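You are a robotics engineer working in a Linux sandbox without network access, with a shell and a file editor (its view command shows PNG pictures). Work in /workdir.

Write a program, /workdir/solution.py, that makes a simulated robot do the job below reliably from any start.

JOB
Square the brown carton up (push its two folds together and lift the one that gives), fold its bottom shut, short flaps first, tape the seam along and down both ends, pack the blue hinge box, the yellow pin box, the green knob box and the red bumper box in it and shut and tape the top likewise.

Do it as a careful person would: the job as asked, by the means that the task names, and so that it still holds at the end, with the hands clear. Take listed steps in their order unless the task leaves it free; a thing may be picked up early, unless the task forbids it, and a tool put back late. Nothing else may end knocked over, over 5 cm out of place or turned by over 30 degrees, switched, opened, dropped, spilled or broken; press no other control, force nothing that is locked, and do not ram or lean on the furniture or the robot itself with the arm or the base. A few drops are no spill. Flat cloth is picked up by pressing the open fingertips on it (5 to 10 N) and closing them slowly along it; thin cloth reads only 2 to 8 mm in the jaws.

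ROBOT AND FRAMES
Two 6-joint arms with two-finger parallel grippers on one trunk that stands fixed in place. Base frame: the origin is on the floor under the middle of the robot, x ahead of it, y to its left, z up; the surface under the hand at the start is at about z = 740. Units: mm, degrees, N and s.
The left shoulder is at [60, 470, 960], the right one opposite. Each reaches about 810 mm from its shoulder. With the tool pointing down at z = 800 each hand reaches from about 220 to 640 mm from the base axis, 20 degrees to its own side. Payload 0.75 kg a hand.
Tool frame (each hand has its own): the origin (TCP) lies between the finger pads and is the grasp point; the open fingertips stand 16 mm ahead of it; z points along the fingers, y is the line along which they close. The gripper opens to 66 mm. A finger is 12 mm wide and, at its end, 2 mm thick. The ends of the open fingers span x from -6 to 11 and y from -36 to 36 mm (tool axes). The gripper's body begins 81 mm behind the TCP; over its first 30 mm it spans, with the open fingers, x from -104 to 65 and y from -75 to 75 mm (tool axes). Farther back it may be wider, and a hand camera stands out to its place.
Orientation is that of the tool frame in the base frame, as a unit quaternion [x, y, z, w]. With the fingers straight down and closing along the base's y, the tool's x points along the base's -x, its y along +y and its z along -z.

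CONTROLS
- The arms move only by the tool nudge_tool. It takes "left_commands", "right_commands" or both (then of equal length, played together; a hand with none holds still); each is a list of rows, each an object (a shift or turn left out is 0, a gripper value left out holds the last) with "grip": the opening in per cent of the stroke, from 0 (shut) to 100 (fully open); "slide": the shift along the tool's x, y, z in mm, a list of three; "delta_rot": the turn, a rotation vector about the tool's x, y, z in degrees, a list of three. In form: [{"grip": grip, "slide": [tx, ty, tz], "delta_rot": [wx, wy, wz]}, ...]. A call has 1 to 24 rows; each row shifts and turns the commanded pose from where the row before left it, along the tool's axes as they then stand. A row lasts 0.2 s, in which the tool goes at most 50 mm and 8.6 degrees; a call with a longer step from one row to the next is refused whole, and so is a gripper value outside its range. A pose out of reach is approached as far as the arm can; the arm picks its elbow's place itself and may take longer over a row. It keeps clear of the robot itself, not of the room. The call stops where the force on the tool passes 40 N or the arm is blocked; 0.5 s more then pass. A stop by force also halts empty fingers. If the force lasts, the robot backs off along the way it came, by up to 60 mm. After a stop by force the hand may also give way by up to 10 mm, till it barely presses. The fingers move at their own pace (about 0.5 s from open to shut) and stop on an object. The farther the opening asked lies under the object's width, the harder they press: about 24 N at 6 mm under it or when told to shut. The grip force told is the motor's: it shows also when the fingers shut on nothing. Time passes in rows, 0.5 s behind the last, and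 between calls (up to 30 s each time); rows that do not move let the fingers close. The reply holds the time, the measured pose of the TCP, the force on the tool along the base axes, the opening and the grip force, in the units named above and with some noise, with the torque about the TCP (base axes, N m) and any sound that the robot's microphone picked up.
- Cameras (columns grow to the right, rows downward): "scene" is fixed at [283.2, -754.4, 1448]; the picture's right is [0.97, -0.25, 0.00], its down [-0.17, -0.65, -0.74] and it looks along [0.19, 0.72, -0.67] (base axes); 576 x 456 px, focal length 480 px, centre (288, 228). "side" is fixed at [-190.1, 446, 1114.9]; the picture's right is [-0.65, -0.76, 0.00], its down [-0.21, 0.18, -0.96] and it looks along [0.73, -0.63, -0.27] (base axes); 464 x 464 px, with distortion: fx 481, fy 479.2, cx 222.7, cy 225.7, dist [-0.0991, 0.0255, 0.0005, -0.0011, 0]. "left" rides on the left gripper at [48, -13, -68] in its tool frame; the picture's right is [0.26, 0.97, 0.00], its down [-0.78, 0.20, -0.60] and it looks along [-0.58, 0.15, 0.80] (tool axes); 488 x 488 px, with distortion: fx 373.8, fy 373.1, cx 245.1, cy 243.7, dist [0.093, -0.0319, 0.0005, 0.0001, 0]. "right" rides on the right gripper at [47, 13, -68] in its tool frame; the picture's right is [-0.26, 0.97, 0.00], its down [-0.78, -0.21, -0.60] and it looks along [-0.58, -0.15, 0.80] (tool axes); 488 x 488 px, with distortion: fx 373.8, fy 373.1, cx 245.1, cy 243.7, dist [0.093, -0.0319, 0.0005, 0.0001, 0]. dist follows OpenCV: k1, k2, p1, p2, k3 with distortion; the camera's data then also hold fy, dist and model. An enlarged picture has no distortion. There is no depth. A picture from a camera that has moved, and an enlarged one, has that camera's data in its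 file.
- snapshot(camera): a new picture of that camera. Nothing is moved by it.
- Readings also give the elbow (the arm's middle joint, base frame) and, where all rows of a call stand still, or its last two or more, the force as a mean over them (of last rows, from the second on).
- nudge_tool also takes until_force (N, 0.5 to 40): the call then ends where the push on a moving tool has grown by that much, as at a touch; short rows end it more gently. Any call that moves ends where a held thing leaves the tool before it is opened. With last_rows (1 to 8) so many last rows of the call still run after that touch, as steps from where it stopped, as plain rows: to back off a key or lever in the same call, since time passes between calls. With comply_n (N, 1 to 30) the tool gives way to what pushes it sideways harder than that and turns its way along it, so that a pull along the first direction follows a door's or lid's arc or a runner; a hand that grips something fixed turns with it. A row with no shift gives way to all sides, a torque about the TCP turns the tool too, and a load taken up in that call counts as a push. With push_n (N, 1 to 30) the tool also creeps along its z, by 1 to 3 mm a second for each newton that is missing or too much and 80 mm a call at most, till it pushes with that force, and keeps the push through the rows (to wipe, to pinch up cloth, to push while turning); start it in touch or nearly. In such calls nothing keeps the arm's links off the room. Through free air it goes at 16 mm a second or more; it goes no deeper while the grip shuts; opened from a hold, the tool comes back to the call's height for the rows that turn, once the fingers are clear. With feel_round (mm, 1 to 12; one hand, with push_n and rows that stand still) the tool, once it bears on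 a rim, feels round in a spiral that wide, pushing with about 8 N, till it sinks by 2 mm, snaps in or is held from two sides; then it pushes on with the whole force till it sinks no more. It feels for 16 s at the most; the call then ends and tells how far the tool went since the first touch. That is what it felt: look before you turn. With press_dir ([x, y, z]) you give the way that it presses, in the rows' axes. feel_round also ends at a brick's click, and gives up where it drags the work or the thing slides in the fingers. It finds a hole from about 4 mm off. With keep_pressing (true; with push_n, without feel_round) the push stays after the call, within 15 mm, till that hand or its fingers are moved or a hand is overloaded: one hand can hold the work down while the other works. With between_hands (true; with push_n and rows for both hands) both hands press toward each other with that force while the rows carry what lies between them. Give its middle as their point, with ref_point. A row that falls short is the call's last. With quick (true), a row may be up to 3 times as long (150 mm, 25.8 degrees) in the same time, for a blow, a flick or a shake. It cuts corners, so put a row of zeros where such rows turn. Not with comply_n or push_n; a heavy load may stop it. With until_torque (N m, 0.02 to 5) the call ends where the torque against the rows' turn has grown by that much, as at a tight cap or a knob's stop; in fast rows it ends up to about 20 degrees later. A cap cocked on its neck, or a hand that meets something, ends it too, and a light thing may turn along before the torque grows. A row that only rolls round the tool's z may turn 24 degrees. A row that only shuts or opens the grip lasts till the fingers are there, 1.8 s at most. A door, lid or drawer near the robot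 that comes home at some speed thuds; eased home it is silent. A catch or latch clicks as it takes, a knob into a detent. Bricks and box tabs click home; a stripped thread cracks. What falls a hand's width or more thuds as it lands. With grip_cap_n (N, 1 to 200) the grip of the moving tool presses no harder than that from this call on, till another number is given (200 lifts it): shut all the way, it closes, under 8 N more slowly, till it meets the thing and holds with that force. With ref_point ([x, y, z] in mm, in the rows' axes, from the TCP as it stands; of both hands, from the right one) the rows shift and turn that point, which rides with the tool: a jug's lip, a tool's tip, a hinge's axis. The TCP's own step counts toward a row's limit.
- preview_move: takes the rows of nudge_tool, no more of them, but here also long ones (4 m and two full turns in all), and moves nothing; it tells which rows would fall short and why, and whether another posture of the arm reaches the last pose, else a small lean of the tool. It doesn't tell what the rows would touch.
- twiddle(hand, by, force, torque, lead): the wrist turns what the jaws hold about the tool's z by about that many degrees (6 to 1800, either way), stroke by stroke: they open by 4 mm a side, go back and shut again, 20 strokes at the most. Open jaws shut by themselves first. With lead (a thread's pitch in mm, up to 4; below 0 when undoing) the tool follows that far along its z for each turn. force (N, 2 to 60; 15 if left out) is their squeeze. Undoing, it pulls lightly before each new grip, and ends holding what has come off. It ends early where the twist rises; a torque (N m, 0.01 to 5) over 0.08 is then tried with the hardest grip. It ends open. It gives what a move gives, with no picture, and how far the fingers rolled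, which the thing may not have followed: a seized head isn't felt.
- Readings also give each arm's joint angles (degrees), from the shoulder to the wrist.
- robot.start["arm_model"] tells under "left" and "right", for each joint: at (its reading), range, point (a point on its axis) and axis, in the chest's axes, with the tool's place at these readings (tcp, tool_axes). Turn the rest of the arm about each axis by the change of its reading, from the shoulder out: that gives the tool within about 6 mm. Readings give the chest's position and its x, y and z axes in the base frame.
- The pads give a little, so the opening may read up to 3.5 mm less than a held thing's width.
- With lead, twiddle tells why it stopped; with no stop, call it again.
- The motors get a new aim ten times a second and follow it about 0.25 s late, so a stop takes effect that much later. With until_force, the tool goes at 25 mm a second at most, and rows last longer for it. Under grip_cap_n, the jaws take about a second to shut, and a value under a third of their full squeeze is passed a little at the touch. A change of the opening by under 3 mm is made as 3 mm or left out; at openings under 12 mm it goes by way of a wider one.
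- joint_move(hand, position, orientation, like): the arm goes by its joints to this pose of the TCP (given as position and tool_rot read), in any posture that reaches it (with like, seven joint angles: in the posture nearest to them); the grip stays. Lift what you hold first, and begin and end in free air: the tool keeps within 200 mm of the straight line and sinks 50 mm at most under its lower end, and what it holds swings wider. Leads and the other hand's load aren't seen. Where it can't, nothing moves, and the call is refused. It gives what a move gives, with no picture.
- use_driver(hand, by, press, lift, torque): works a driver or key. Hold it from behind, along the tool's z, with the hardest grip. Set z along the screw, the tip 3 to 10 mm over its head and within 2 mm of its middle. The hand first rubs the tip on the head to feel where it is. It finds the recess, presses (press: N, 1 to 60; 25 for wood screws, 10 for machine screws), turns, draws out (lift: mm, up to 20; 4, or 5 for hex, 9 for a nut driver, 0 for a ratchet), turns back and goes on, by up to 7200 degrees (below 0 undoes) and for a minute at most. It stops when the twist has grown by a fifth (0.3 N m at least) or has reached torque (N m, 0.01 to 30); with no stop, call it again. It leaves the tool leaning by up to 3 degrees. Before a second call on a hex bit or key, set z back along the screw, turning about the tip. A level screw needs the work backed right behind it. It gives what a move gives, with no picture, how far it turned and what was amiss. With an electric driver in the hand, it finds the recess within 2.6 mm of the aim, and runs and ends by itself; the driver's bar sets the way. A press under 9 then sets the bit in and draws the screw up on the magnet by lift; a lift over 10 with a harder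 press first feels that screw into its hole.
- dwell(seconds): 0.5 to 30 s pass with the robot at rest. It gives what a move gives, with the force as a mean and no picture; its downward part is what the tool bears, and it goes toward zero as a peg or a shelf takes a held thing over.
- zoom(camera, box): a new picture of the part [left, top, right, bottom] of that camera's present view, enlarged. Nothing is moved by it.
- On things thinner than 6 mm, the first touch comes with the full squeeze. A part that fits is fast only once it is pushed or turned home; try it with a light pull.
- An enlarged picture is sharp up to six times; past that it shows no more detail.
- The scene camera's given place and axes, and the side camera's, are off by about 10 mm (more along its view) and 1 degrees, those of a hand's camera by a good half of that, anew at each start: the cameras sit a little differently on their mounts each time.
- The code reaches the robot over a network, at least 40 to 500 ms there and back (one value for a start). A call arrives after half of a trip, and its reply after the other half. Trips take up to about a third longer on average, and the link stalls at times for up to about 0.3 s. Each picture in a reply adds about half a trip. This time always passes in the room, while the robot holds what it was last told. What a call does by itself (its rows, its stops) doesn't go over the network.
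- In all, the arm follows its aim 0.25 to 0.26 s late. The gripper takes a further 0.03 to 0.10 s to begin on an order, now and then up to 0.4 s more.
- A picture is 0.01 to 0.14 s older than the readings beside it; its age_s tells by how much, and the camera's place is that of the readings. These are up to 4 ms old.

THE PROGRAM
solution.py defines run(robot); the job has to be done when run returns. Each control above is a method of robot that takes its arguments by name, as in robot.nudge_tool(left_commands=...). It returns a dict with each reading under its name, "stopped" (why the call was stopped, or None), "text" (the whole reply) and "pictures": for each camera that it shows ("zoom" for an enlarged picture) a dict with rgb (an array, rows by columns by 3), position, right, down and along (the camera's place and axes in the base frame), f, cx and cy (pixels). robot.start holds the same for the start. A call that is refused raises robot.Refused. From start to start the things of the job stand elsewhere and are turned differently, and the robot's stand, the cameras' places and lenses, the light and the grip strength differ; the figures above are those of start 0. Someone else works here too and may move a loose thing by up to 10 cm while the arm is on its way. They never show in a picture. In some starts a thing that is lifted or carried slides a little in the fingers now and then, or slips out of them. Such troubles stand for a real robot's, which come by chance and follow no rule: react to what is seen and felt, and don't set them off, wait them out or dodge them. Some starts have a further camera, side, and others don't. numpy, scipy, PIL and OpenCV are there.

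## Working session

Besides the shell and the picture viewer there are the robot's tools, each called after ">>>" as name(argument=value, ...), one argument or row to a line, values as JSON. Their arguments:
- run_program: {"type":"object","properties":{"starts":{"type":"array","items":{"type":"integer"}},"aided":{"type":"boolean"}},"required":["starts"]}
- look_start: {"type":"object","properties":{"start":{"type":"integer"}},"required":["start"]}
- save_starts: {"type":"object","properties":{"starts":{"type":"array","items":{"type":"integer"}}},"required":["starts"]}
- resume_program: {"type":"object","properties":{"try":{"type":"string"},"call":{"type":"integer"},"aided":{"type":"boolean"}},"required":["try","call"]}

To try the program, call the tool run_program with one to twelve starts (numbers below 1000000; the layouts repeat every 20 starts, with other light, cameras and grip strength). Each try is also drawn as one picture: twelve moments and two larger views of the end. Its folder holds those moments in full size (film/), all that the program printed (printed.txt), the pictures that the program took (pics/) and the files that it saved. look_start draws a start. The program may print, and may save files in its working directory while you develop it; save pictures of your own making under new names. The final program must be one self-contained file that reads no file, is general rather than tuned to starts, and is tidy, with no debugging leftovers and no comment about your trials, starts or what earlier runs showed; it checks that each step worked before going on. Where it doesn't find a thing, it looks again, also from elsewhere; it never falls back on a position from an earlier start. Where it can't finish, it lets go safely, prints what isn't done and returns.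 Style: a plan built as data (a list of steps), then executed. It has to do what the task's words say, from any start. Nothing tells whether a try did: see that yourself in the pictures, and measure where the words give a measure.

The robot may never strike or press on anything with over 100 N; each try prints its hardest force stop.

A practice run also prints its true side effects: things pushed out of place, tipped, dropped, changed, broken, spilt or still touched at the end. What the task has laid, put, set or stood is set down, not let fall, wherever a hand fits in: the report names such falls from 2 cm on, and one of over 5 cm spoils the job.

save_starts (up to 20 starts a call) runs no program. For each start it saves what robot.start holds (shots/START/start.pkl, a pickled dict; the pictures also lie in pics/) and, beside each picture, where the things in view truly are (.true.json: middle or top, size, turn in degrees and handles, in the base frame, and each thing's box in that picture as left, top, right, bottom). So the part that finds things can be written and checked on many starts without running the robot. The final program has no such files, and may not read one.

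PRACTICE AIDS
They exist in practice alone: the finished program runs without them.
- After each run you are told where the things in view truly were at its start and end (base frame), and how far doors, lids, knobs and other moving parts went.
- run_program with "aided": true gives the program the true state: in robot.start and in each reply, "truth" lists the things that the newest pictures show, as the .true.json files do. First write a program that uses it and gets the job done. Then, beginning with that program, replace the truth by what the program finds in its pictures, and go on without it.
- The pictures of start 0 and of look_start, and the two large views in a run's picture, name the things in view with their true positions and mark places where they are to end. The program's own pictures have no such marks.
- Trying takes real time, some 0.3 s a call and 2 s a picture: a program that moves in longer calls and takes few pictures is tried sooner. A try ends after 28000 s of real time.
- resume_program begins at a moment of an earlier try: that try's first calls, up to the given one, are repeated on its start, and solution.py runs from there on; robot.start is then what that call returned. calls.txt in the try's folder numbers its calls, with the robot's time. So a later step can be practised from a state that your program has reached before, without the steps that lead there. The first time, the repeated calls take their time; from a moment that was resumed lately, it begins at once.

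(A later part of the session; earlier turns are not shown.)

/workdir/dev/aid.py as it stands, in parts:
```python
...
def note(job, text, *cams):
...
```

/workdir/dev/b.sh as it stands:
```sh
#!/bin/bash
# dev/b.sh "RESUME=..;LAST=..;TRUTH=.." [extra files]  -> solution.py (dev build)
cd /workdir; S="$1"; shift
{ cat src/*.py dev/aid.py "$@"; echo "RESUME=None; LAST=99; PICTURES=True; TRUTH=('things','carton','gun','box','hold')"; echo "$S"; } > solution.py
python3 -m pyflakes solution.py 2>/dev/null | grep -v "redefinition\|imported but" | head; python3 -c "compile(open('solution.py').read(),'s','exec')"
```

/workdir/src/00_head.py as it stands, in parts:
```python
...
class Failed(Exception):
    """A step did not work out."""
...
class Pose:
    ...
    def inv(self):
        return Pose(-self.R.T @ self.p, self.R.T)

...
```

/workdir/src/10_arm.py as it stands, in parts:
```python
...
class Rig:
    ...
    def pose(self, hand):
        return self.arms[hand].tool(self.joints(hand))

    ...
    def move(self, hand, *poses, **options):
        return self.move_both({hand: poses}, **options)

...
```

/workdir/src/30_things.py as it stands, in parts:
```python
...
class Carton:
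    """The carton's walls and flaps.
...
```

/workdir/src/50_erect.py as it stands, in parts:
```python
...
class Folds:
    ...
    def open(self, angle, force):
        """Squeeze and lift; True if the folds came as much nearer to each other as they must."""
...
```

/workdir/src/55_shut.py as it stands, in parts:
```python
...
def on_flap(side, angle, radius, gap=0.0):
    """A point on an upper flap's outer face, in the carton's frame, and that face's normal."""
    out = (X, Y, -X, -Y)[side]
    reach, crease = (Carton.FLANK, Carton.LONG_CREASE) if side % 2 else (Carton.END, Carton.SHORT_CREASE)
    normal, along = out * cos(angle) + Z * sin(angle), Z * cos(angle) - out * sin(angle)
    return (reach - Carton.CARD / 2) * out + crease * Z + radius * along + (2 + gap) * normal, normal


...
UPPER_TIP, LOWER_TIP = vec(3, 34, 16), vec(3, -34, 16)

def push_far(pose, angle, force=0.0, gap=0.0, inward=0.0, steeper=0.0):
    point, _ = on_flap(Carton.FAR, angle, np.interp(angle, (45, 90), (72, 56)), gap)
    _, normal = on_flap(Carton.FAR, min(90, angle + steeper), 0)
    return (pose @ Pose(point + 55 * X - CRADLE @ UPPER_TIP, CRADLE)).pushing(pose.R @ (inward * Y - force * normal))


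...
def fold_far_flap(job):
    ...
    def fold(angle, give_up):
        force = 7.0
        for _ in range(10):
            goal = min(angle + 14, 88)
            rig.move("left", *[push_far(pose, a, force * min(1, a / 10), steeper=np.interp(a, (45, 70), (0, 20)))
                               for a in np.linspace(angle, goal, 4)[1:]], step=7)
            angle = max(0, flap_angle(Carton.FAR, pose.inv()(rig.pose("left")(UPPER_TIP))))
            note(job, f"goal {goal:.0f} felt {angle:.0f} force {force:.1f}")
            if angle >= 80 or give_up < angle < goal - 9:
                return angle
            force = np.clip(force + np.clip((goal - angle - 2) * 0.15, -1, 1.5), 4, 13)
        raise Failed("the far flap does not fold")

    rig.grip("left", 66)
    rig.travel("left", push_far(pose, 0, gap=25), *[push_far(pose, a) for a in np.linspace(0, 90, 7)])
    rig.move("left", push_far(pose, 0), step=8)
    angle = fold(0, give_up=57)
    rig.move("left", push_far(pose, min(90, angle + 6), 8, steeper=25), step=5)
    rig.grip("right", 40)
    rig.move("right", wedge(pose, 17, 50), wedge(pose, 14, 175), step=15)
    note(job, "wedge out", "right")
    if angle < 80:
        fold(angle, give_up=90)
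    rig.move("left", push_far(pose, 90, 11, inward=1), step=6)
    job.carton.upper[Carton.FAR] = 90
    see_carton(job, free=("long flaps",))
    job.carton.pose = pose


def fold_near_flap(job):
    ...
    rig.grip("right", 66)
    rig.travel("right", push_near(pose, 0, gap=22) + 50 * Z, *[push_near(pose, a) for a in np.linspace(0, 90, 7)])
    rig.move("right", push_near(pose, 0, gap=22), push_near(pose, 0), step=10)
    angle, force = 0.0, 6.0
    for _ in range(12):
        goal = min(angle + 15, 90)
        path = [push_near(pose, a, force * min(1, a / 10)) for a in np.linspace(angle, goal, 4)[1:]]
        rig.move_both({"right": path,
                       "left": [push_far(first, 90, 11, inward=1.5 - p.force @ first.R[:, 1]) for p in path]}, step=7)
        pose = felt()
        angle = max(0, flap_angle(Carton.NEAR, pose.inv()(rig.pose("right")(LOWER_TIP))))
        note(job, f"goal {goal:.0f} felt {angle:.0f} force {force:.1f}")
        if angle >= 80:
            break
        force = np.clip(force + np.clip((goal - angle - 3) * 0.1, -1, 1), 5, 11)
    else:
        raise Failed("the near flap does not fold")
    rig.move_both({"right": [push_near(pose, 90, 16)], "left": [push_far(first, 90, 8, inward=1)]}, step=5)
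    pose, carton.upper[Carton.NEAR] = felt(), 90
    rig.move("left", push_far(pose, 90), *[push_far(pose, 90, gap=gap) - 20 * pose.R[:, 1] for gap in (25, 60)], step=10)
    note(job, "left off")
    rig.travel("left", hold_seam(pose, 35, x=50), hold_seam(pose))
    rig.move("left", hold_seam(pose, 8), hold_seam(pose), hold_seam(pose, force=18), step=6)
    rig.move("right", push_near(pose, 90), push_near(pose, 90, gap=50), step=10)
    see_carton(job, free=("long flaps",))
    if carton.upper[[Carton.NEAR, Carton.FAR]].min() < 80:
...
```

>>> resume_program(
  try="075_start5",
  call=161,
  aided=true,
)

```text
start 5: the program ran to its end; ended at 360 s after 25 calls; force stops 1, the hardest at 40 N; side effects: spares carton back bottom is still touched; spares carton left bottom is still touched; spares carton right bottom is still touched; picture: runs/076_start5/film.png
truly, at the start (base frame, mm): brown carton middle [431.0, -179.0, 742.0], turned -107.0 degrees; blue hinge box middle [412.0, 192.0, 769.0], turned -97.0 degrees; brown carton inside top [388.0, -166.0, 828.0], turned -107.0 degrees; yellow pin box middle [397.0, 78.0, 764.0], turned -97.0 degrees; green knob box middle [502.0, 181.0, 769.0], turned -97.0 degrees; red bumper box middle [487.0, 66.0, 761.0], turned -97.0 degrees; brown carton left bottom flap middle [356.0, -119.0, 749.0], turned to 0.0 degrees (shut 90.0, open 0.0); brown carton front bottom flap middle [341.0, -151.0, 742.0], turned to 0.0 degrees (shut 90.0, open 0.0); spares board middle [450.0, 132.0, 744.0], turned -97.0 degrees; brown carton left wall middle [441.0, -146.0, 749.0], turned to 2.0 degrees (shut 90.0, open 0.0); brown carton back bottom flap middle [291.0, -314.0, 752.0], turned to 0.0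 degrees (shut 90.0, open 0.0); brown carton back wall middle [381.0, -342.0, 752.0], turned to 178.0 degrees (shut 90.0, open 0.0); brown carton left top flap middle [527.0, -173.0, 749.0], turned to 0.0 degrees (shut 90.0, open 0.0); brown carton right bottom flap middle [284.0, -348.0, 745.0], turned to -0.0 degrees (shut 90.0, open 0.0); brown carton front top flap middle [521.0, -207.0, 742.0], turned to 0.0 degrees (shut 90.0, open 0.0); brown carton right wall middle [370.0, -375.0, 745.0], turned to 2.0 degrees (shut 90.0, open 0.0)
truly, at the end (base frame, mm): brown carton middle [322.0, -246.0, 876.0], turned -49.0 degrees; blue hinge box middle [412.0, 192.0, 769.0], turned -97.0 degrees; brown carton inside top [388.0, -190.0, 921.0], turned -49.0 degrees; yellow pin box middle [397.0, 78.0, 764.0], turned -97.0 degrees; green knob box middle [502.0, 181.0, 769.0], turned -97.0 degrees; red bumper box middle [487.0, 66.0, 761.0], turned -97.0 degrees; brown carton back bottom flap middle [431.0, -159.0, 954.0], turned to 52.1 degrees (shut 90.0, open 0.0); brown carton left bottom flap middle [337.0, -133.0, 922.0], turned to 91.1 degrees (shut 90.0, open 0.0); brown carton right bottom flap middle [441.0, -251.0, 924.0], turned to 89.2 degrees (shut 90.0, open 0.0); brown carton front bottom flap middle [322.0, -247.0, 970.0], turned to -0.6 degrees (shut 90.0, open 0.0); brown carton back wall middle [457.0, -137.0, 876.0], turned to 91.7 degrees (shut 90.0, open 0.0); brown carton left wall middle [310.0, -99.0, 876.0], turned to 88.3 degrees (shut 90.0, open 0.0); brown carton right wall middle [469.0, -284.0, 876.0], turned to 88.3 degrees (shut 90.0, open 0.0); brown carton front top flap middle [323.0, -245.0, 783.0], turned to 2.6 degrees (shut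 90.0, open 0.0); brown carton back top flap middle [457.0, -137.0, 783.0], turned to -0.3 degrees (shut 90.0, open 0.0); brown carton left top flap middle [310.0, -99.0, 787.0], turned to 0.0 degrees (shut 90.0, open 0.0)
truly, parts that move: brown carton left bottom flap turns from 90 (shut) to 0 (open) degrees: 0 at the start, 0 to 124.5 on the way, 91.1 at the end; brown carton front bottom flap turns from 90 (shut) to 0 (open) degrees: 0 at the start, -0.6 to 0.9 on the way, -0.6 at the end; brown carton left wall turns from 90 (shut) to 0 (open) degrees: 2 at the start, 2 to 134.4 on the way, 88.3 at the end; brown carton back bottom flap turns from 90 (shut) to 0 (open) degrees: 0 at the start, 0 to 52.2 on the way, 52.1 at the end; brown carton back wall turns from 90 (shut) to 0 (open) degrees: 178 at the start, 45.6 to 178 on the way, 91.7 at the end; brown carton left top flap turns from 90 (shut) to 0 (open) degrees: 0 at the start, 0 to 0 on the way, 0 at the end; brown carton right bottom flap turns from 90 (shut) to 0 (open) degrees: -0 at the start, -0.1 to 124.4 on the way, 89.2 at the end; brown carton front top flap turns from 90 (shut) to 0 (open) degrees: 0 at the start, 0 to 2.6 on the way, 2.6 at the end
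FAILED 7 fold the bottom's far flap at #186: the far flap does not fold
```

```bash
cd /workdir; cat runs/076_start5/notes.txt; ls runs/076_start5/film; python3 -c "
from PIL import Image; print(Image.open('runs/076_start5/film.png').size)"
```

```text
== 6 hold the bottom's short flaps flat
#172 wedged Re[3,1,4] f[-2,-2,-4] w58 | d[0,0,0] r[0,0,0] k2 u[90,-1,89,0]
-- 07.ck call 173 17s [393,-188,876] yaw130 k2 u[90,-1,89,0]
== 7 fold the bottom's far flap
#177 goal 14 felt 18 force 7.0 Le[-5,-1,-1] f[-2,-7,-5] w65 Re[1,-1,4] f[2,2,-7] w58 | d[-1,3,1] r[0,0,1] k2 u[91,-1,89,15]
#178 goal 32 felt 30 force 6.2 Le[0,2,0] f[-7,2,-4] w65 Re[0,-2,4] f[2,2,-6] w58 | d[-1,4,0] r[0,0,1] k2 u[91,-1,89,28]
#179 goal 44 felt 44 force 6.0 Le[-1,1,-1] f[-6,2,-4] w65 Re[0,-2,4] f[3,2,-7] w58 | d[-1,4,0] r[0,0,1] k2 u[91,-1,89,42]
#180 goal 58 felt 54 force 5.8 Le[6,5,-1] f[-5,2,-4] w66 Re[0,-2,4] f[3,2,-7] w58 | d[-1,4,0] r[0,0,1] k2 u[91,-1,89,52]
#181 goal 68 felt 54 force 6.2 Le[19,12,1] f[-3,-2,-9] w66 Re[0,-2,4] f[2,2,-6] w58 | d[-1,4,0] r[0,0,1] k2 u[91,-1,89,52]
#182 goal 68 felt 54 force 7.7 Le[20,12,0] f[-3,-3,-11] w65 Re[0,-2,4] f[2,2,-6] w58 | d[-1,4,0] r[0,0,1] k2 u[91,-1,89,52]
#183 goal 68 felt 55 force 9.2 Le[22,14,-2] f[-4,-2,-13] w65 Re[0,-2,4] f[2,2,-6] w58 | d[-1,4,0] r[0,0,1] k2 u[91,-1,89,52]
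#184 goal 69 felt 55 force 10.7 Le[26,16,-4] f[-6,-1,-11] w65 Re[0,-2,3] f[2,2,-6] w58 | d[-1,4,0] r[0,0,1] k2 u[91,-1,89,52]
#185 goal 69 felt 55 force 12.2 Le[27,19,-6] f[-4,-5,-13] w65 Re[0,-2,3] f[2,2,-6] w58 | d[-1,4,0] r[0,0,1] k2 u[91,-1,89,52]
#186 goal 69 felt 56 force 13.0 Le[29,21,-8] f[-2,-8,-17] w65 Re[0,-2,4] f[2,2,-6] w58 | d[-1,4,0] r[0,0,1] k2 u[91,-1,89,52]
FAILED 7 fold the bottom's far flap at #186: the far flap does not fold
#186 failed Le[29,21,-8] f[-2,-8,-17] w65 Re[0,-2,4] f[2,2,-6] w58 | d[-1,4,0] r[0,0,1] k2 u[91,-1,89,52]
00_170s.png
01_180s.png
02_200s.png
03_213s.png
04_225s.png
05_237s.png
06_264s.png
07_279s.png
08_294s.png
09_310s.png
10_344s.png
11_360s.png
(1280, 1000)
```

```bash
cd /workdir; python3 - <<'E'
p='src/55_shut.py'; s=open(p).read()
s=s.replace('''    point, _ = on_flap(Carton.FAR, angle, np.interp(angle, (45, 90), (72, 56)), gap)
''','''    point, _ = on_flap(Carton.FAR, angle, far_radius(angle), gap)
''').replace('''def push_far(''','''def far_radius(angle):
    """The finger starts near the flap's edge and slides inward early, so that the other one clears the wall."""
    return np.interp(angle, (8, 42), (72, 54))


def push_far(''')
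s=s.replace('''        force = 7.0
        for _ in range(10):
            goal = min(angle + 14, 88)
            rig.move("left", *[push_far(pose, a, force * min(1, a / 10), steeper=np.interp(a, (45, 70), (0, 20)))
                               for a in np.linspace(angle, goal, 4)[1:]], step=7)
''','''        torque = 460.0
        for _ in range(10):
            goal = min(angle + 14, 88)
            rig.move("left", *[push_far(pose, a, torque / far_radius(a) * min(1, a / 10), steeper=min(a, 15))
                               for a in np.linspace(angle, goal, 4)[1:]], step=7)
''').replace('''            note(job, f"goal {goal:.0f} felt {angle:.0f} force {force:.1f}")
            if angle >= 80 or give_up''','''            note(job, f"goal {goal:.0f} felt {angle:.0f} torque {torque:.0f} tip {pose.inv()(rig.pose('left')(UPPER_TIP))}")
            if angle >= 80 or give_up''').replace('''            force = np.clip(force + np.clip((goal - angle - 2) * 0.15, -1, 1.5), 4, 13)
        raise Failed("the far''','''            torque = np.clip(torque + np.clip((goal - angle - 2) * 9, -60, 90), 250, 800)
        raise Failed("the far''').replace("min(90, angle + 6), 8, steeper=25)","min(90, angle + 6), 9, steeper=20)").replace("give_up=57","give_up=54")
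s=s.replace('''push_far(pose, 90, 11, inward=1), step=6)''','''push_far(pose, 90, 12, inward=1), step=6)''').replace("push_far(first, 90, 11, inward=1.5","push_far(first, 90, 12, inward=1.5").replace("push_far(first, 90, 8, inward=1)","push_far(first, 90, 9, inward=1)")
open(p,'w').write(s)
E
dev/b.sh "RESUME='076_start5/07'"
```

```text
(no output)
```

>>> resume_program(
  try="076_start5",
  call=173,
  aided=true,
)

```text
start 5: the program ran to its end; ended at 405 s after 39 calls; force stops 0; side effects: spares carton left bottom is still touched; spares carton back bottom is still touched; spares carton does not stay where it was left; picture: runs/077_start5/film.png
truly, at the start (base frame, mm): brown carton middle [431.0, -179.0, 742.0], turned -107.0 degrees; blue hinge box middle [412.0, 192.0, 769.0], turned -97.0 degrees; brown carton inside top [388.0, -166.0, 828.0], turned -107.0 degrees; yellow pin box middle [397.0, 78.0, 764.0], turned -97.0 degrees; green knob box middle [502.0, 181.0, 769.0], turned -97.0 degrees; red bumper box middle [487.0, 66.0, 761.0], turned -97.0 degrees; brown carton left bottom flap middle [356.0, -119.0, 749.0], turned to 0.0 degrees (shut 90.0, open 0.0); brown carton front bottom flap middle [341.0, -151.0, 742.0], turned to 0.0 degrees (shut 90.0, open 0.0); spares board middle [450.0, 132.0, 744.0], turned -97.0 degrees; brown carton left wall middle [441.0, -146.0, 749.0], turned to 2.0 degrees (shut 90.0, open 0.0); brown carton back bottom flap middle [291.0, -314.0, 752.0], turned to 0.0 degrees (shut 90.0, open 0.0); brown carton back wall middle [381.0, -342.0, 752.0], turned to 178.0 degrees (shut 90.0, open 0.0); brown carton left top flap middle [527.0, -173.0, 749.0], turned to 0.0 degrees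 (shut 90.0, open 0.0); brown carton right bottom flap middle [284.0, -348.0, 745.0], turned to -0.0 degrees (shut 90.0, open 0.0); brown carton front top flap middle [521.0, -207.0, 742.0], turned to 0.0 degrees (shut 90.0, open 0.0); brown carton right wall middle [370.0, -375.0, 745.0], turned to 2.0 degrees (shut 90.0, open 0.0)
truly, at the end (base frame, mm): brown carton middle [337.0, -309.0, 896.0], turned -23.0 degrees; blue hinge box middle [412.0, 192.0, 769.0], turned -97.0 degrees; brown carton inside top [374.0, -225.0, 930.0], turned -23.0 degrees; yellow pin box middle [397.0, 78.0, 764.0], turned -97.0 degrees; green knob box middle [502.0, 181.0, 769.0], turned -97.0 degrees; red bumper box middle [487.0, 66.0, 761.0], turned -97.0 degrees; brown carton back bottom flap middle [411.0, -153.0, 968.0], turned to 14.5 degrees (shut 90.0, open 0.0); brown carton left bottom flap middle [303.0, -194.0, 943.0], turned to 74.8 degrees (shut 90.0, open 0.0); brown carton back wall middle [411.0, -153.0, 875.0], turned to 91.8 degrees (shut 90.0, open 0.0); brown carton left wall middle [262.0, -183.0, 886.0], turned to 88.2 degrees (shut 90.0, open 0.0); brown carton right bottom flap middle [449.0, -256.0, 934.0], turned to 87.1 degrees (shut 90.0, open 0.0); brown carton front bottom flap middle [342.0, -299.0, 990.0], turned to -0.6 degrees (shut 90.0, open 0.0); brown carton back top flap middle [405.0, -166.0, 782.0], turned to 3.1 degrees (shut 90.0, open 0.0); brown carton left top flap middle [258.0, -193.0, 796.0], turned to -0.0 degrees (shut 90.0, open 0.0); brown carton right wall middle [486.0, -280.0, 886.0], turned to 88.2 degrees (shut 90.0, open 0.0); brown carton front top flap middle [333.0, -319.0, 803.0], turned to 1.2 degrees (shut 90.0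, open 0.0)
truly, parts that move: brown carton left bottom flap turns from 90 (shut) to 0 (open) degrees: 0 at the start, 0 to 90.9 on the way, 74.8 at the end; brown carton front bottom flap turns from 90 (shut) to 0 (open) degrees: 0 at the start, -0.6 to 0 on the way, -0.6 at the end; brown carton left wall turns from 90 (shut) to 0 (open) degrees: 2 at the start, 2 to 89.5 on the way, 88.2 at the end; brown carton back bottom flap turns from 90 (shut) to 0 (open) degrees: 0 at the start, 0 to 52.3 on the way, 14.5 at the end; brown carton back wall turns from 90 (shut) to 0 (open) degrees: 178 at the start, 90.5 to 178 on the way, 91.8 at the end; brown carton left top flap turns from 90 (shut) to 0 (open) degrees: 0 at the start, 0 to 0 on the way, -0 at the end; brown carton right bottom flap turns from 90 (shut) to 0 (open) degrees: -0 at the start, -0 to 95.3 on the way, 87.1 at the end; brown carton front top flap turns from 90 (shut) to 0 (open) degrees: 0 at the start, 0 to 2.4 on the way, 1.2 at the end
FAILED 8 fold the bottom's near flap at #212: the long flaps do not lie flat
```

```bash
cd /workdir; cat $(ls -d runs/*/ | tail -1)notes.txt
```

```text
== 7 fold the bottom's far flap
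#177 goal 14 felt 16 torque 460 tip [ 57.1 -68.5 118.7] Le[-4,-1,1] f[-2,-6,-4] w65 Re[1,-1,4] f[2,2,-7] w58 | d[0,2,0] r[0,0,1] k2 u[91,-1,89,15]
#178 goal 30 felt 25 torque 421 tip [ 55.4 -62.3 106.1] Le[3,3,2] f[-2,-6,-10] w65 Re[1,-1,4] f[2,2,-7] w58 | d[-1,3,0] r[0,0,1] k2 u[91,-1,89,24]
#179 goal 39 felt 37 torque 449 tip [ 55.  -57.5  92.2] Le[3,3,-3] f[-2,-7,-11] w65 Re[1,-1,4] f[2,2,-6] w58 | d[-1,3,0] r[0,0,1] k2 u[91,-1,89,34]
#180 goal 51 felt 41 torque 454 tip [ 53.9 -58.7  84.9] Le[9,8,-1] f[-3,-6,-7] w65 Re[1,-2,4] f[2,2,-7] w58 | d[-1,3,0] r[0,0,1] k2 u[91,-1,89,39]
#181 goal 55 felt 46 torque 523 tip [ 54.6 -59.4  79. ] Le[11,10,-4] f[-3,-7,-12] w66 Re[1,-2,4] f[2,2,-7] w58 | d[-1,3,0] r[0,0,1] k2 u[91,-1,89,44]
#182 goal 60 felt 52 torque 589 tip [ 53.1 -60.   72.6] Le[15,11,-7] f[-3,-6,-12] w65 Re[0,-2,4] f[2,2,-6] w58 | d[-1,4,0] r[0,0,1] k2 u[91,-1,89,50]
#183 goal 66 felt 56 torque 637 tip [ 51.  -62.7  68.3] Le[20,13,-6] f[-7,-1,-7] w65 Re[0,-2,4] f[2,1,-5] w58 | d[-1,4,0] r[0,0,1] k2 u[91,-1,89,52]
#186 wedge out Le[-5,0,-10] f[2,-6,-4] w66 Re[3,-1,3] f[-3,-2,-1] w40 | d[-1,41,0] r[0,0,9] k2 u[73,-1,87,14]
#188 goal 70 felt 86 torque 460 tip [ 60.2 -35.2  54. ] Le[-4,3,-17] f[-1,0,-3] w66 Re[3,-1,3] f[-3,-2,-1] w40 | d[-1,45,0] r[0,0,9] k2 u[73,-1,87,14]
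#193 see carton Le[-5,0,-2] f[-2,2,-12] w66 Re[-2,0,5] f[3,1,-7] w66 | d[-4,51,0] r[0,0,9] k2 u[73,-1,87,14]
-- 08.ck call 194 49s [356,-224,876] yaw139 k2 u[73,-1,87,14]
== 8 fold the bottom's near flap
#198 goal 15 felt 26 force 6.0 Le[-18,-8,-3] f[-7,6,-9] w66 Re[1,2,3] f[1,1,-4] w65 | d[5,52,0] r[0,0,5] k2 u[73,-1,86,10]
#199 goal 41 felt 43 force 5.0 Le[-26,-4,-28] f[-2,3,0] w66 Re[1,2,2] f[2,1,-7] w66 | d[-14,34,0] r[0,0,18] k1 u[73,-1,79,10]
#200 goal 58 felt 53 force 5.0 Le[-22,-2,-29] f[0,1,-1] w66 Re[0,0,2] f[2,2,-7] w65 | d[-15,33,4] r[3,0,20] k0 u[73,-1,78,9]
#201 goal 68 felt 64 force 5.1 Le[-19,0,-29] f[0,2,-2] w66 Re[-1,-1,1] f[1,1,-6] w65 | d[-17,31,7] r[5,1,22] k0 u[73,-1,78,9]
#202 goal 79 felt 75 force 5.2 Le[-17,1,-30] f[-3,8,4] w66 Re[-1,-1,2] f[1,1,-6] w65 | d[-18,31,9] r[6,1,23] k1 u[73,-1,78,10]
#203 goal 90 felt 87 force 5.3 Le[-17,1,-30] f[-3,7,3] w66 Re[-1,0,1] f[1,1,-6] w66 | d[-18,30,9] r[6,1,24] k1 u[73,-1,87,11]
#205 left off Le[0,1,-3] f[0,0,1] w66 Re[-3,-1,-9] f[-3,-2,-5] w66 | d[-19,30,9] r[6,1,24] k2 u[73,-1,95,12]
#212 see carton Le[5,2,20] f[7,-17,-29] w66 Re[-3,-1,5] f[2,1,-5] w66 | d[-22,29,9] r[7,2,27] k2 u[75,-1,87,14]
FAILED 8 fold the bottom's near flap at #212: the long flaps do not lie flat
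#212 failed Le[5,2,20] f[7,-17,-29] w66 Re[-3,-1,5] f[2,1,-5] w66 | d[0,0,0] r[7,0,0] k2 u[75,-1,87,14]
```

```bash
cd /workdir; ls; wc -l src/*.py dev/aid.py
```

```text
cal
dev
old
pics
runs
shots
solution.py
src
start0
tmp
  142 src/00_head.py
  403 src/10_arm.py
  136 src/20_calib.py
   86 src/30_things.py
   87 src/40_see.py
  281 src/50_erect.py
  164 src/55_shut.py
  157 src/60_tape.py
   66 src/65_pack.py
   56 src/90_plan.py
  165 dev/aid.py
 1743 total
# NOTES (dev only)
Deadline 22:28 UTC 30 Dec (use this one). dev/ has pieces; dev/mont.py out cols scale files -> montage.
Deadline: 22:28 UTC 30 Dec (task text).
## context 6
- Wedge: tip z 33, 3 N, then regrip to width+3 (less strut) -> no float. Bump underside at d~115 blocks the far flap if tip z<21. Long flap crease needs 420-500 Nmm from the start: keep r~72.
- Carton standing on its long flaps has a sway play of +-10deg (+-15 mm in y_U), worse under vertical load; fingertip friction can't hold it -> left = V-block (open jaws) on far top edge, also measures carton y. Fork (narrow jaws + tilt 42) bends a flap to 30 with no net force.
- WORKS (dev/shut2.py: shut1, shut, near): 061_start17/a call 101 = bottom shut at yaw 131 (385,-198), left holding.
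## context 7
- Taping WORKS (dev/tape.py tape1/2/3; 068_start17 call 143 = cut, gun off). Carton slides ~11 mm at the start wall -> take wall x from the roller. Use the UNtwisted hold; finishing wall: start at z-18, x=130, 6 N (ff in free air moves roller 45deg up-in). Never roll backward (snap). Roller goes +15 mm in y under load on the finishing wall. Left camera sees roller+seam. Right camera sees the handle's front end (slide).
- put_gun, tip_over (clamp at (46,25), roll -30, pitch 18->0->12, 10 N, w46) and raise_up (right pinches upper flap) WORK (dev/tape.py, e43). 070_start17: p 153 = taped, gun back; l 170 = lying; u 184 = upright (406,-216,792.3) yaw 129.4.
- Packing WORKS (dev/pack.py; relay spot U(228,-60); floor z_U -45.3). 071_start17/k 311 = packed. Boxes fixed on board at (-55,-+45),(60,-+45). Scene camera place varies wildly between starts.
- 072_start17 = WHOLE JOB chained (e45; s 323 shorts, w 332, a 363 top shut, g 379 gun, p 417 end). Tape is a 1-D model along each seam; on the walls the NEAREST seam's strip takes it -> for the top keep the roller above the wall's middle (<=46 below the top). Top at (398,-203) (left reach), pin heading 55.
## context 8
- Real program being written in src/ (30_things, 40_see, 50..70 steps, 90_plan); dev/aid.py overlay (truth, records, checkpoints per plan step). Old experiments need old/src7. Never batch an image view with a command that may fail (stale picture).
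```

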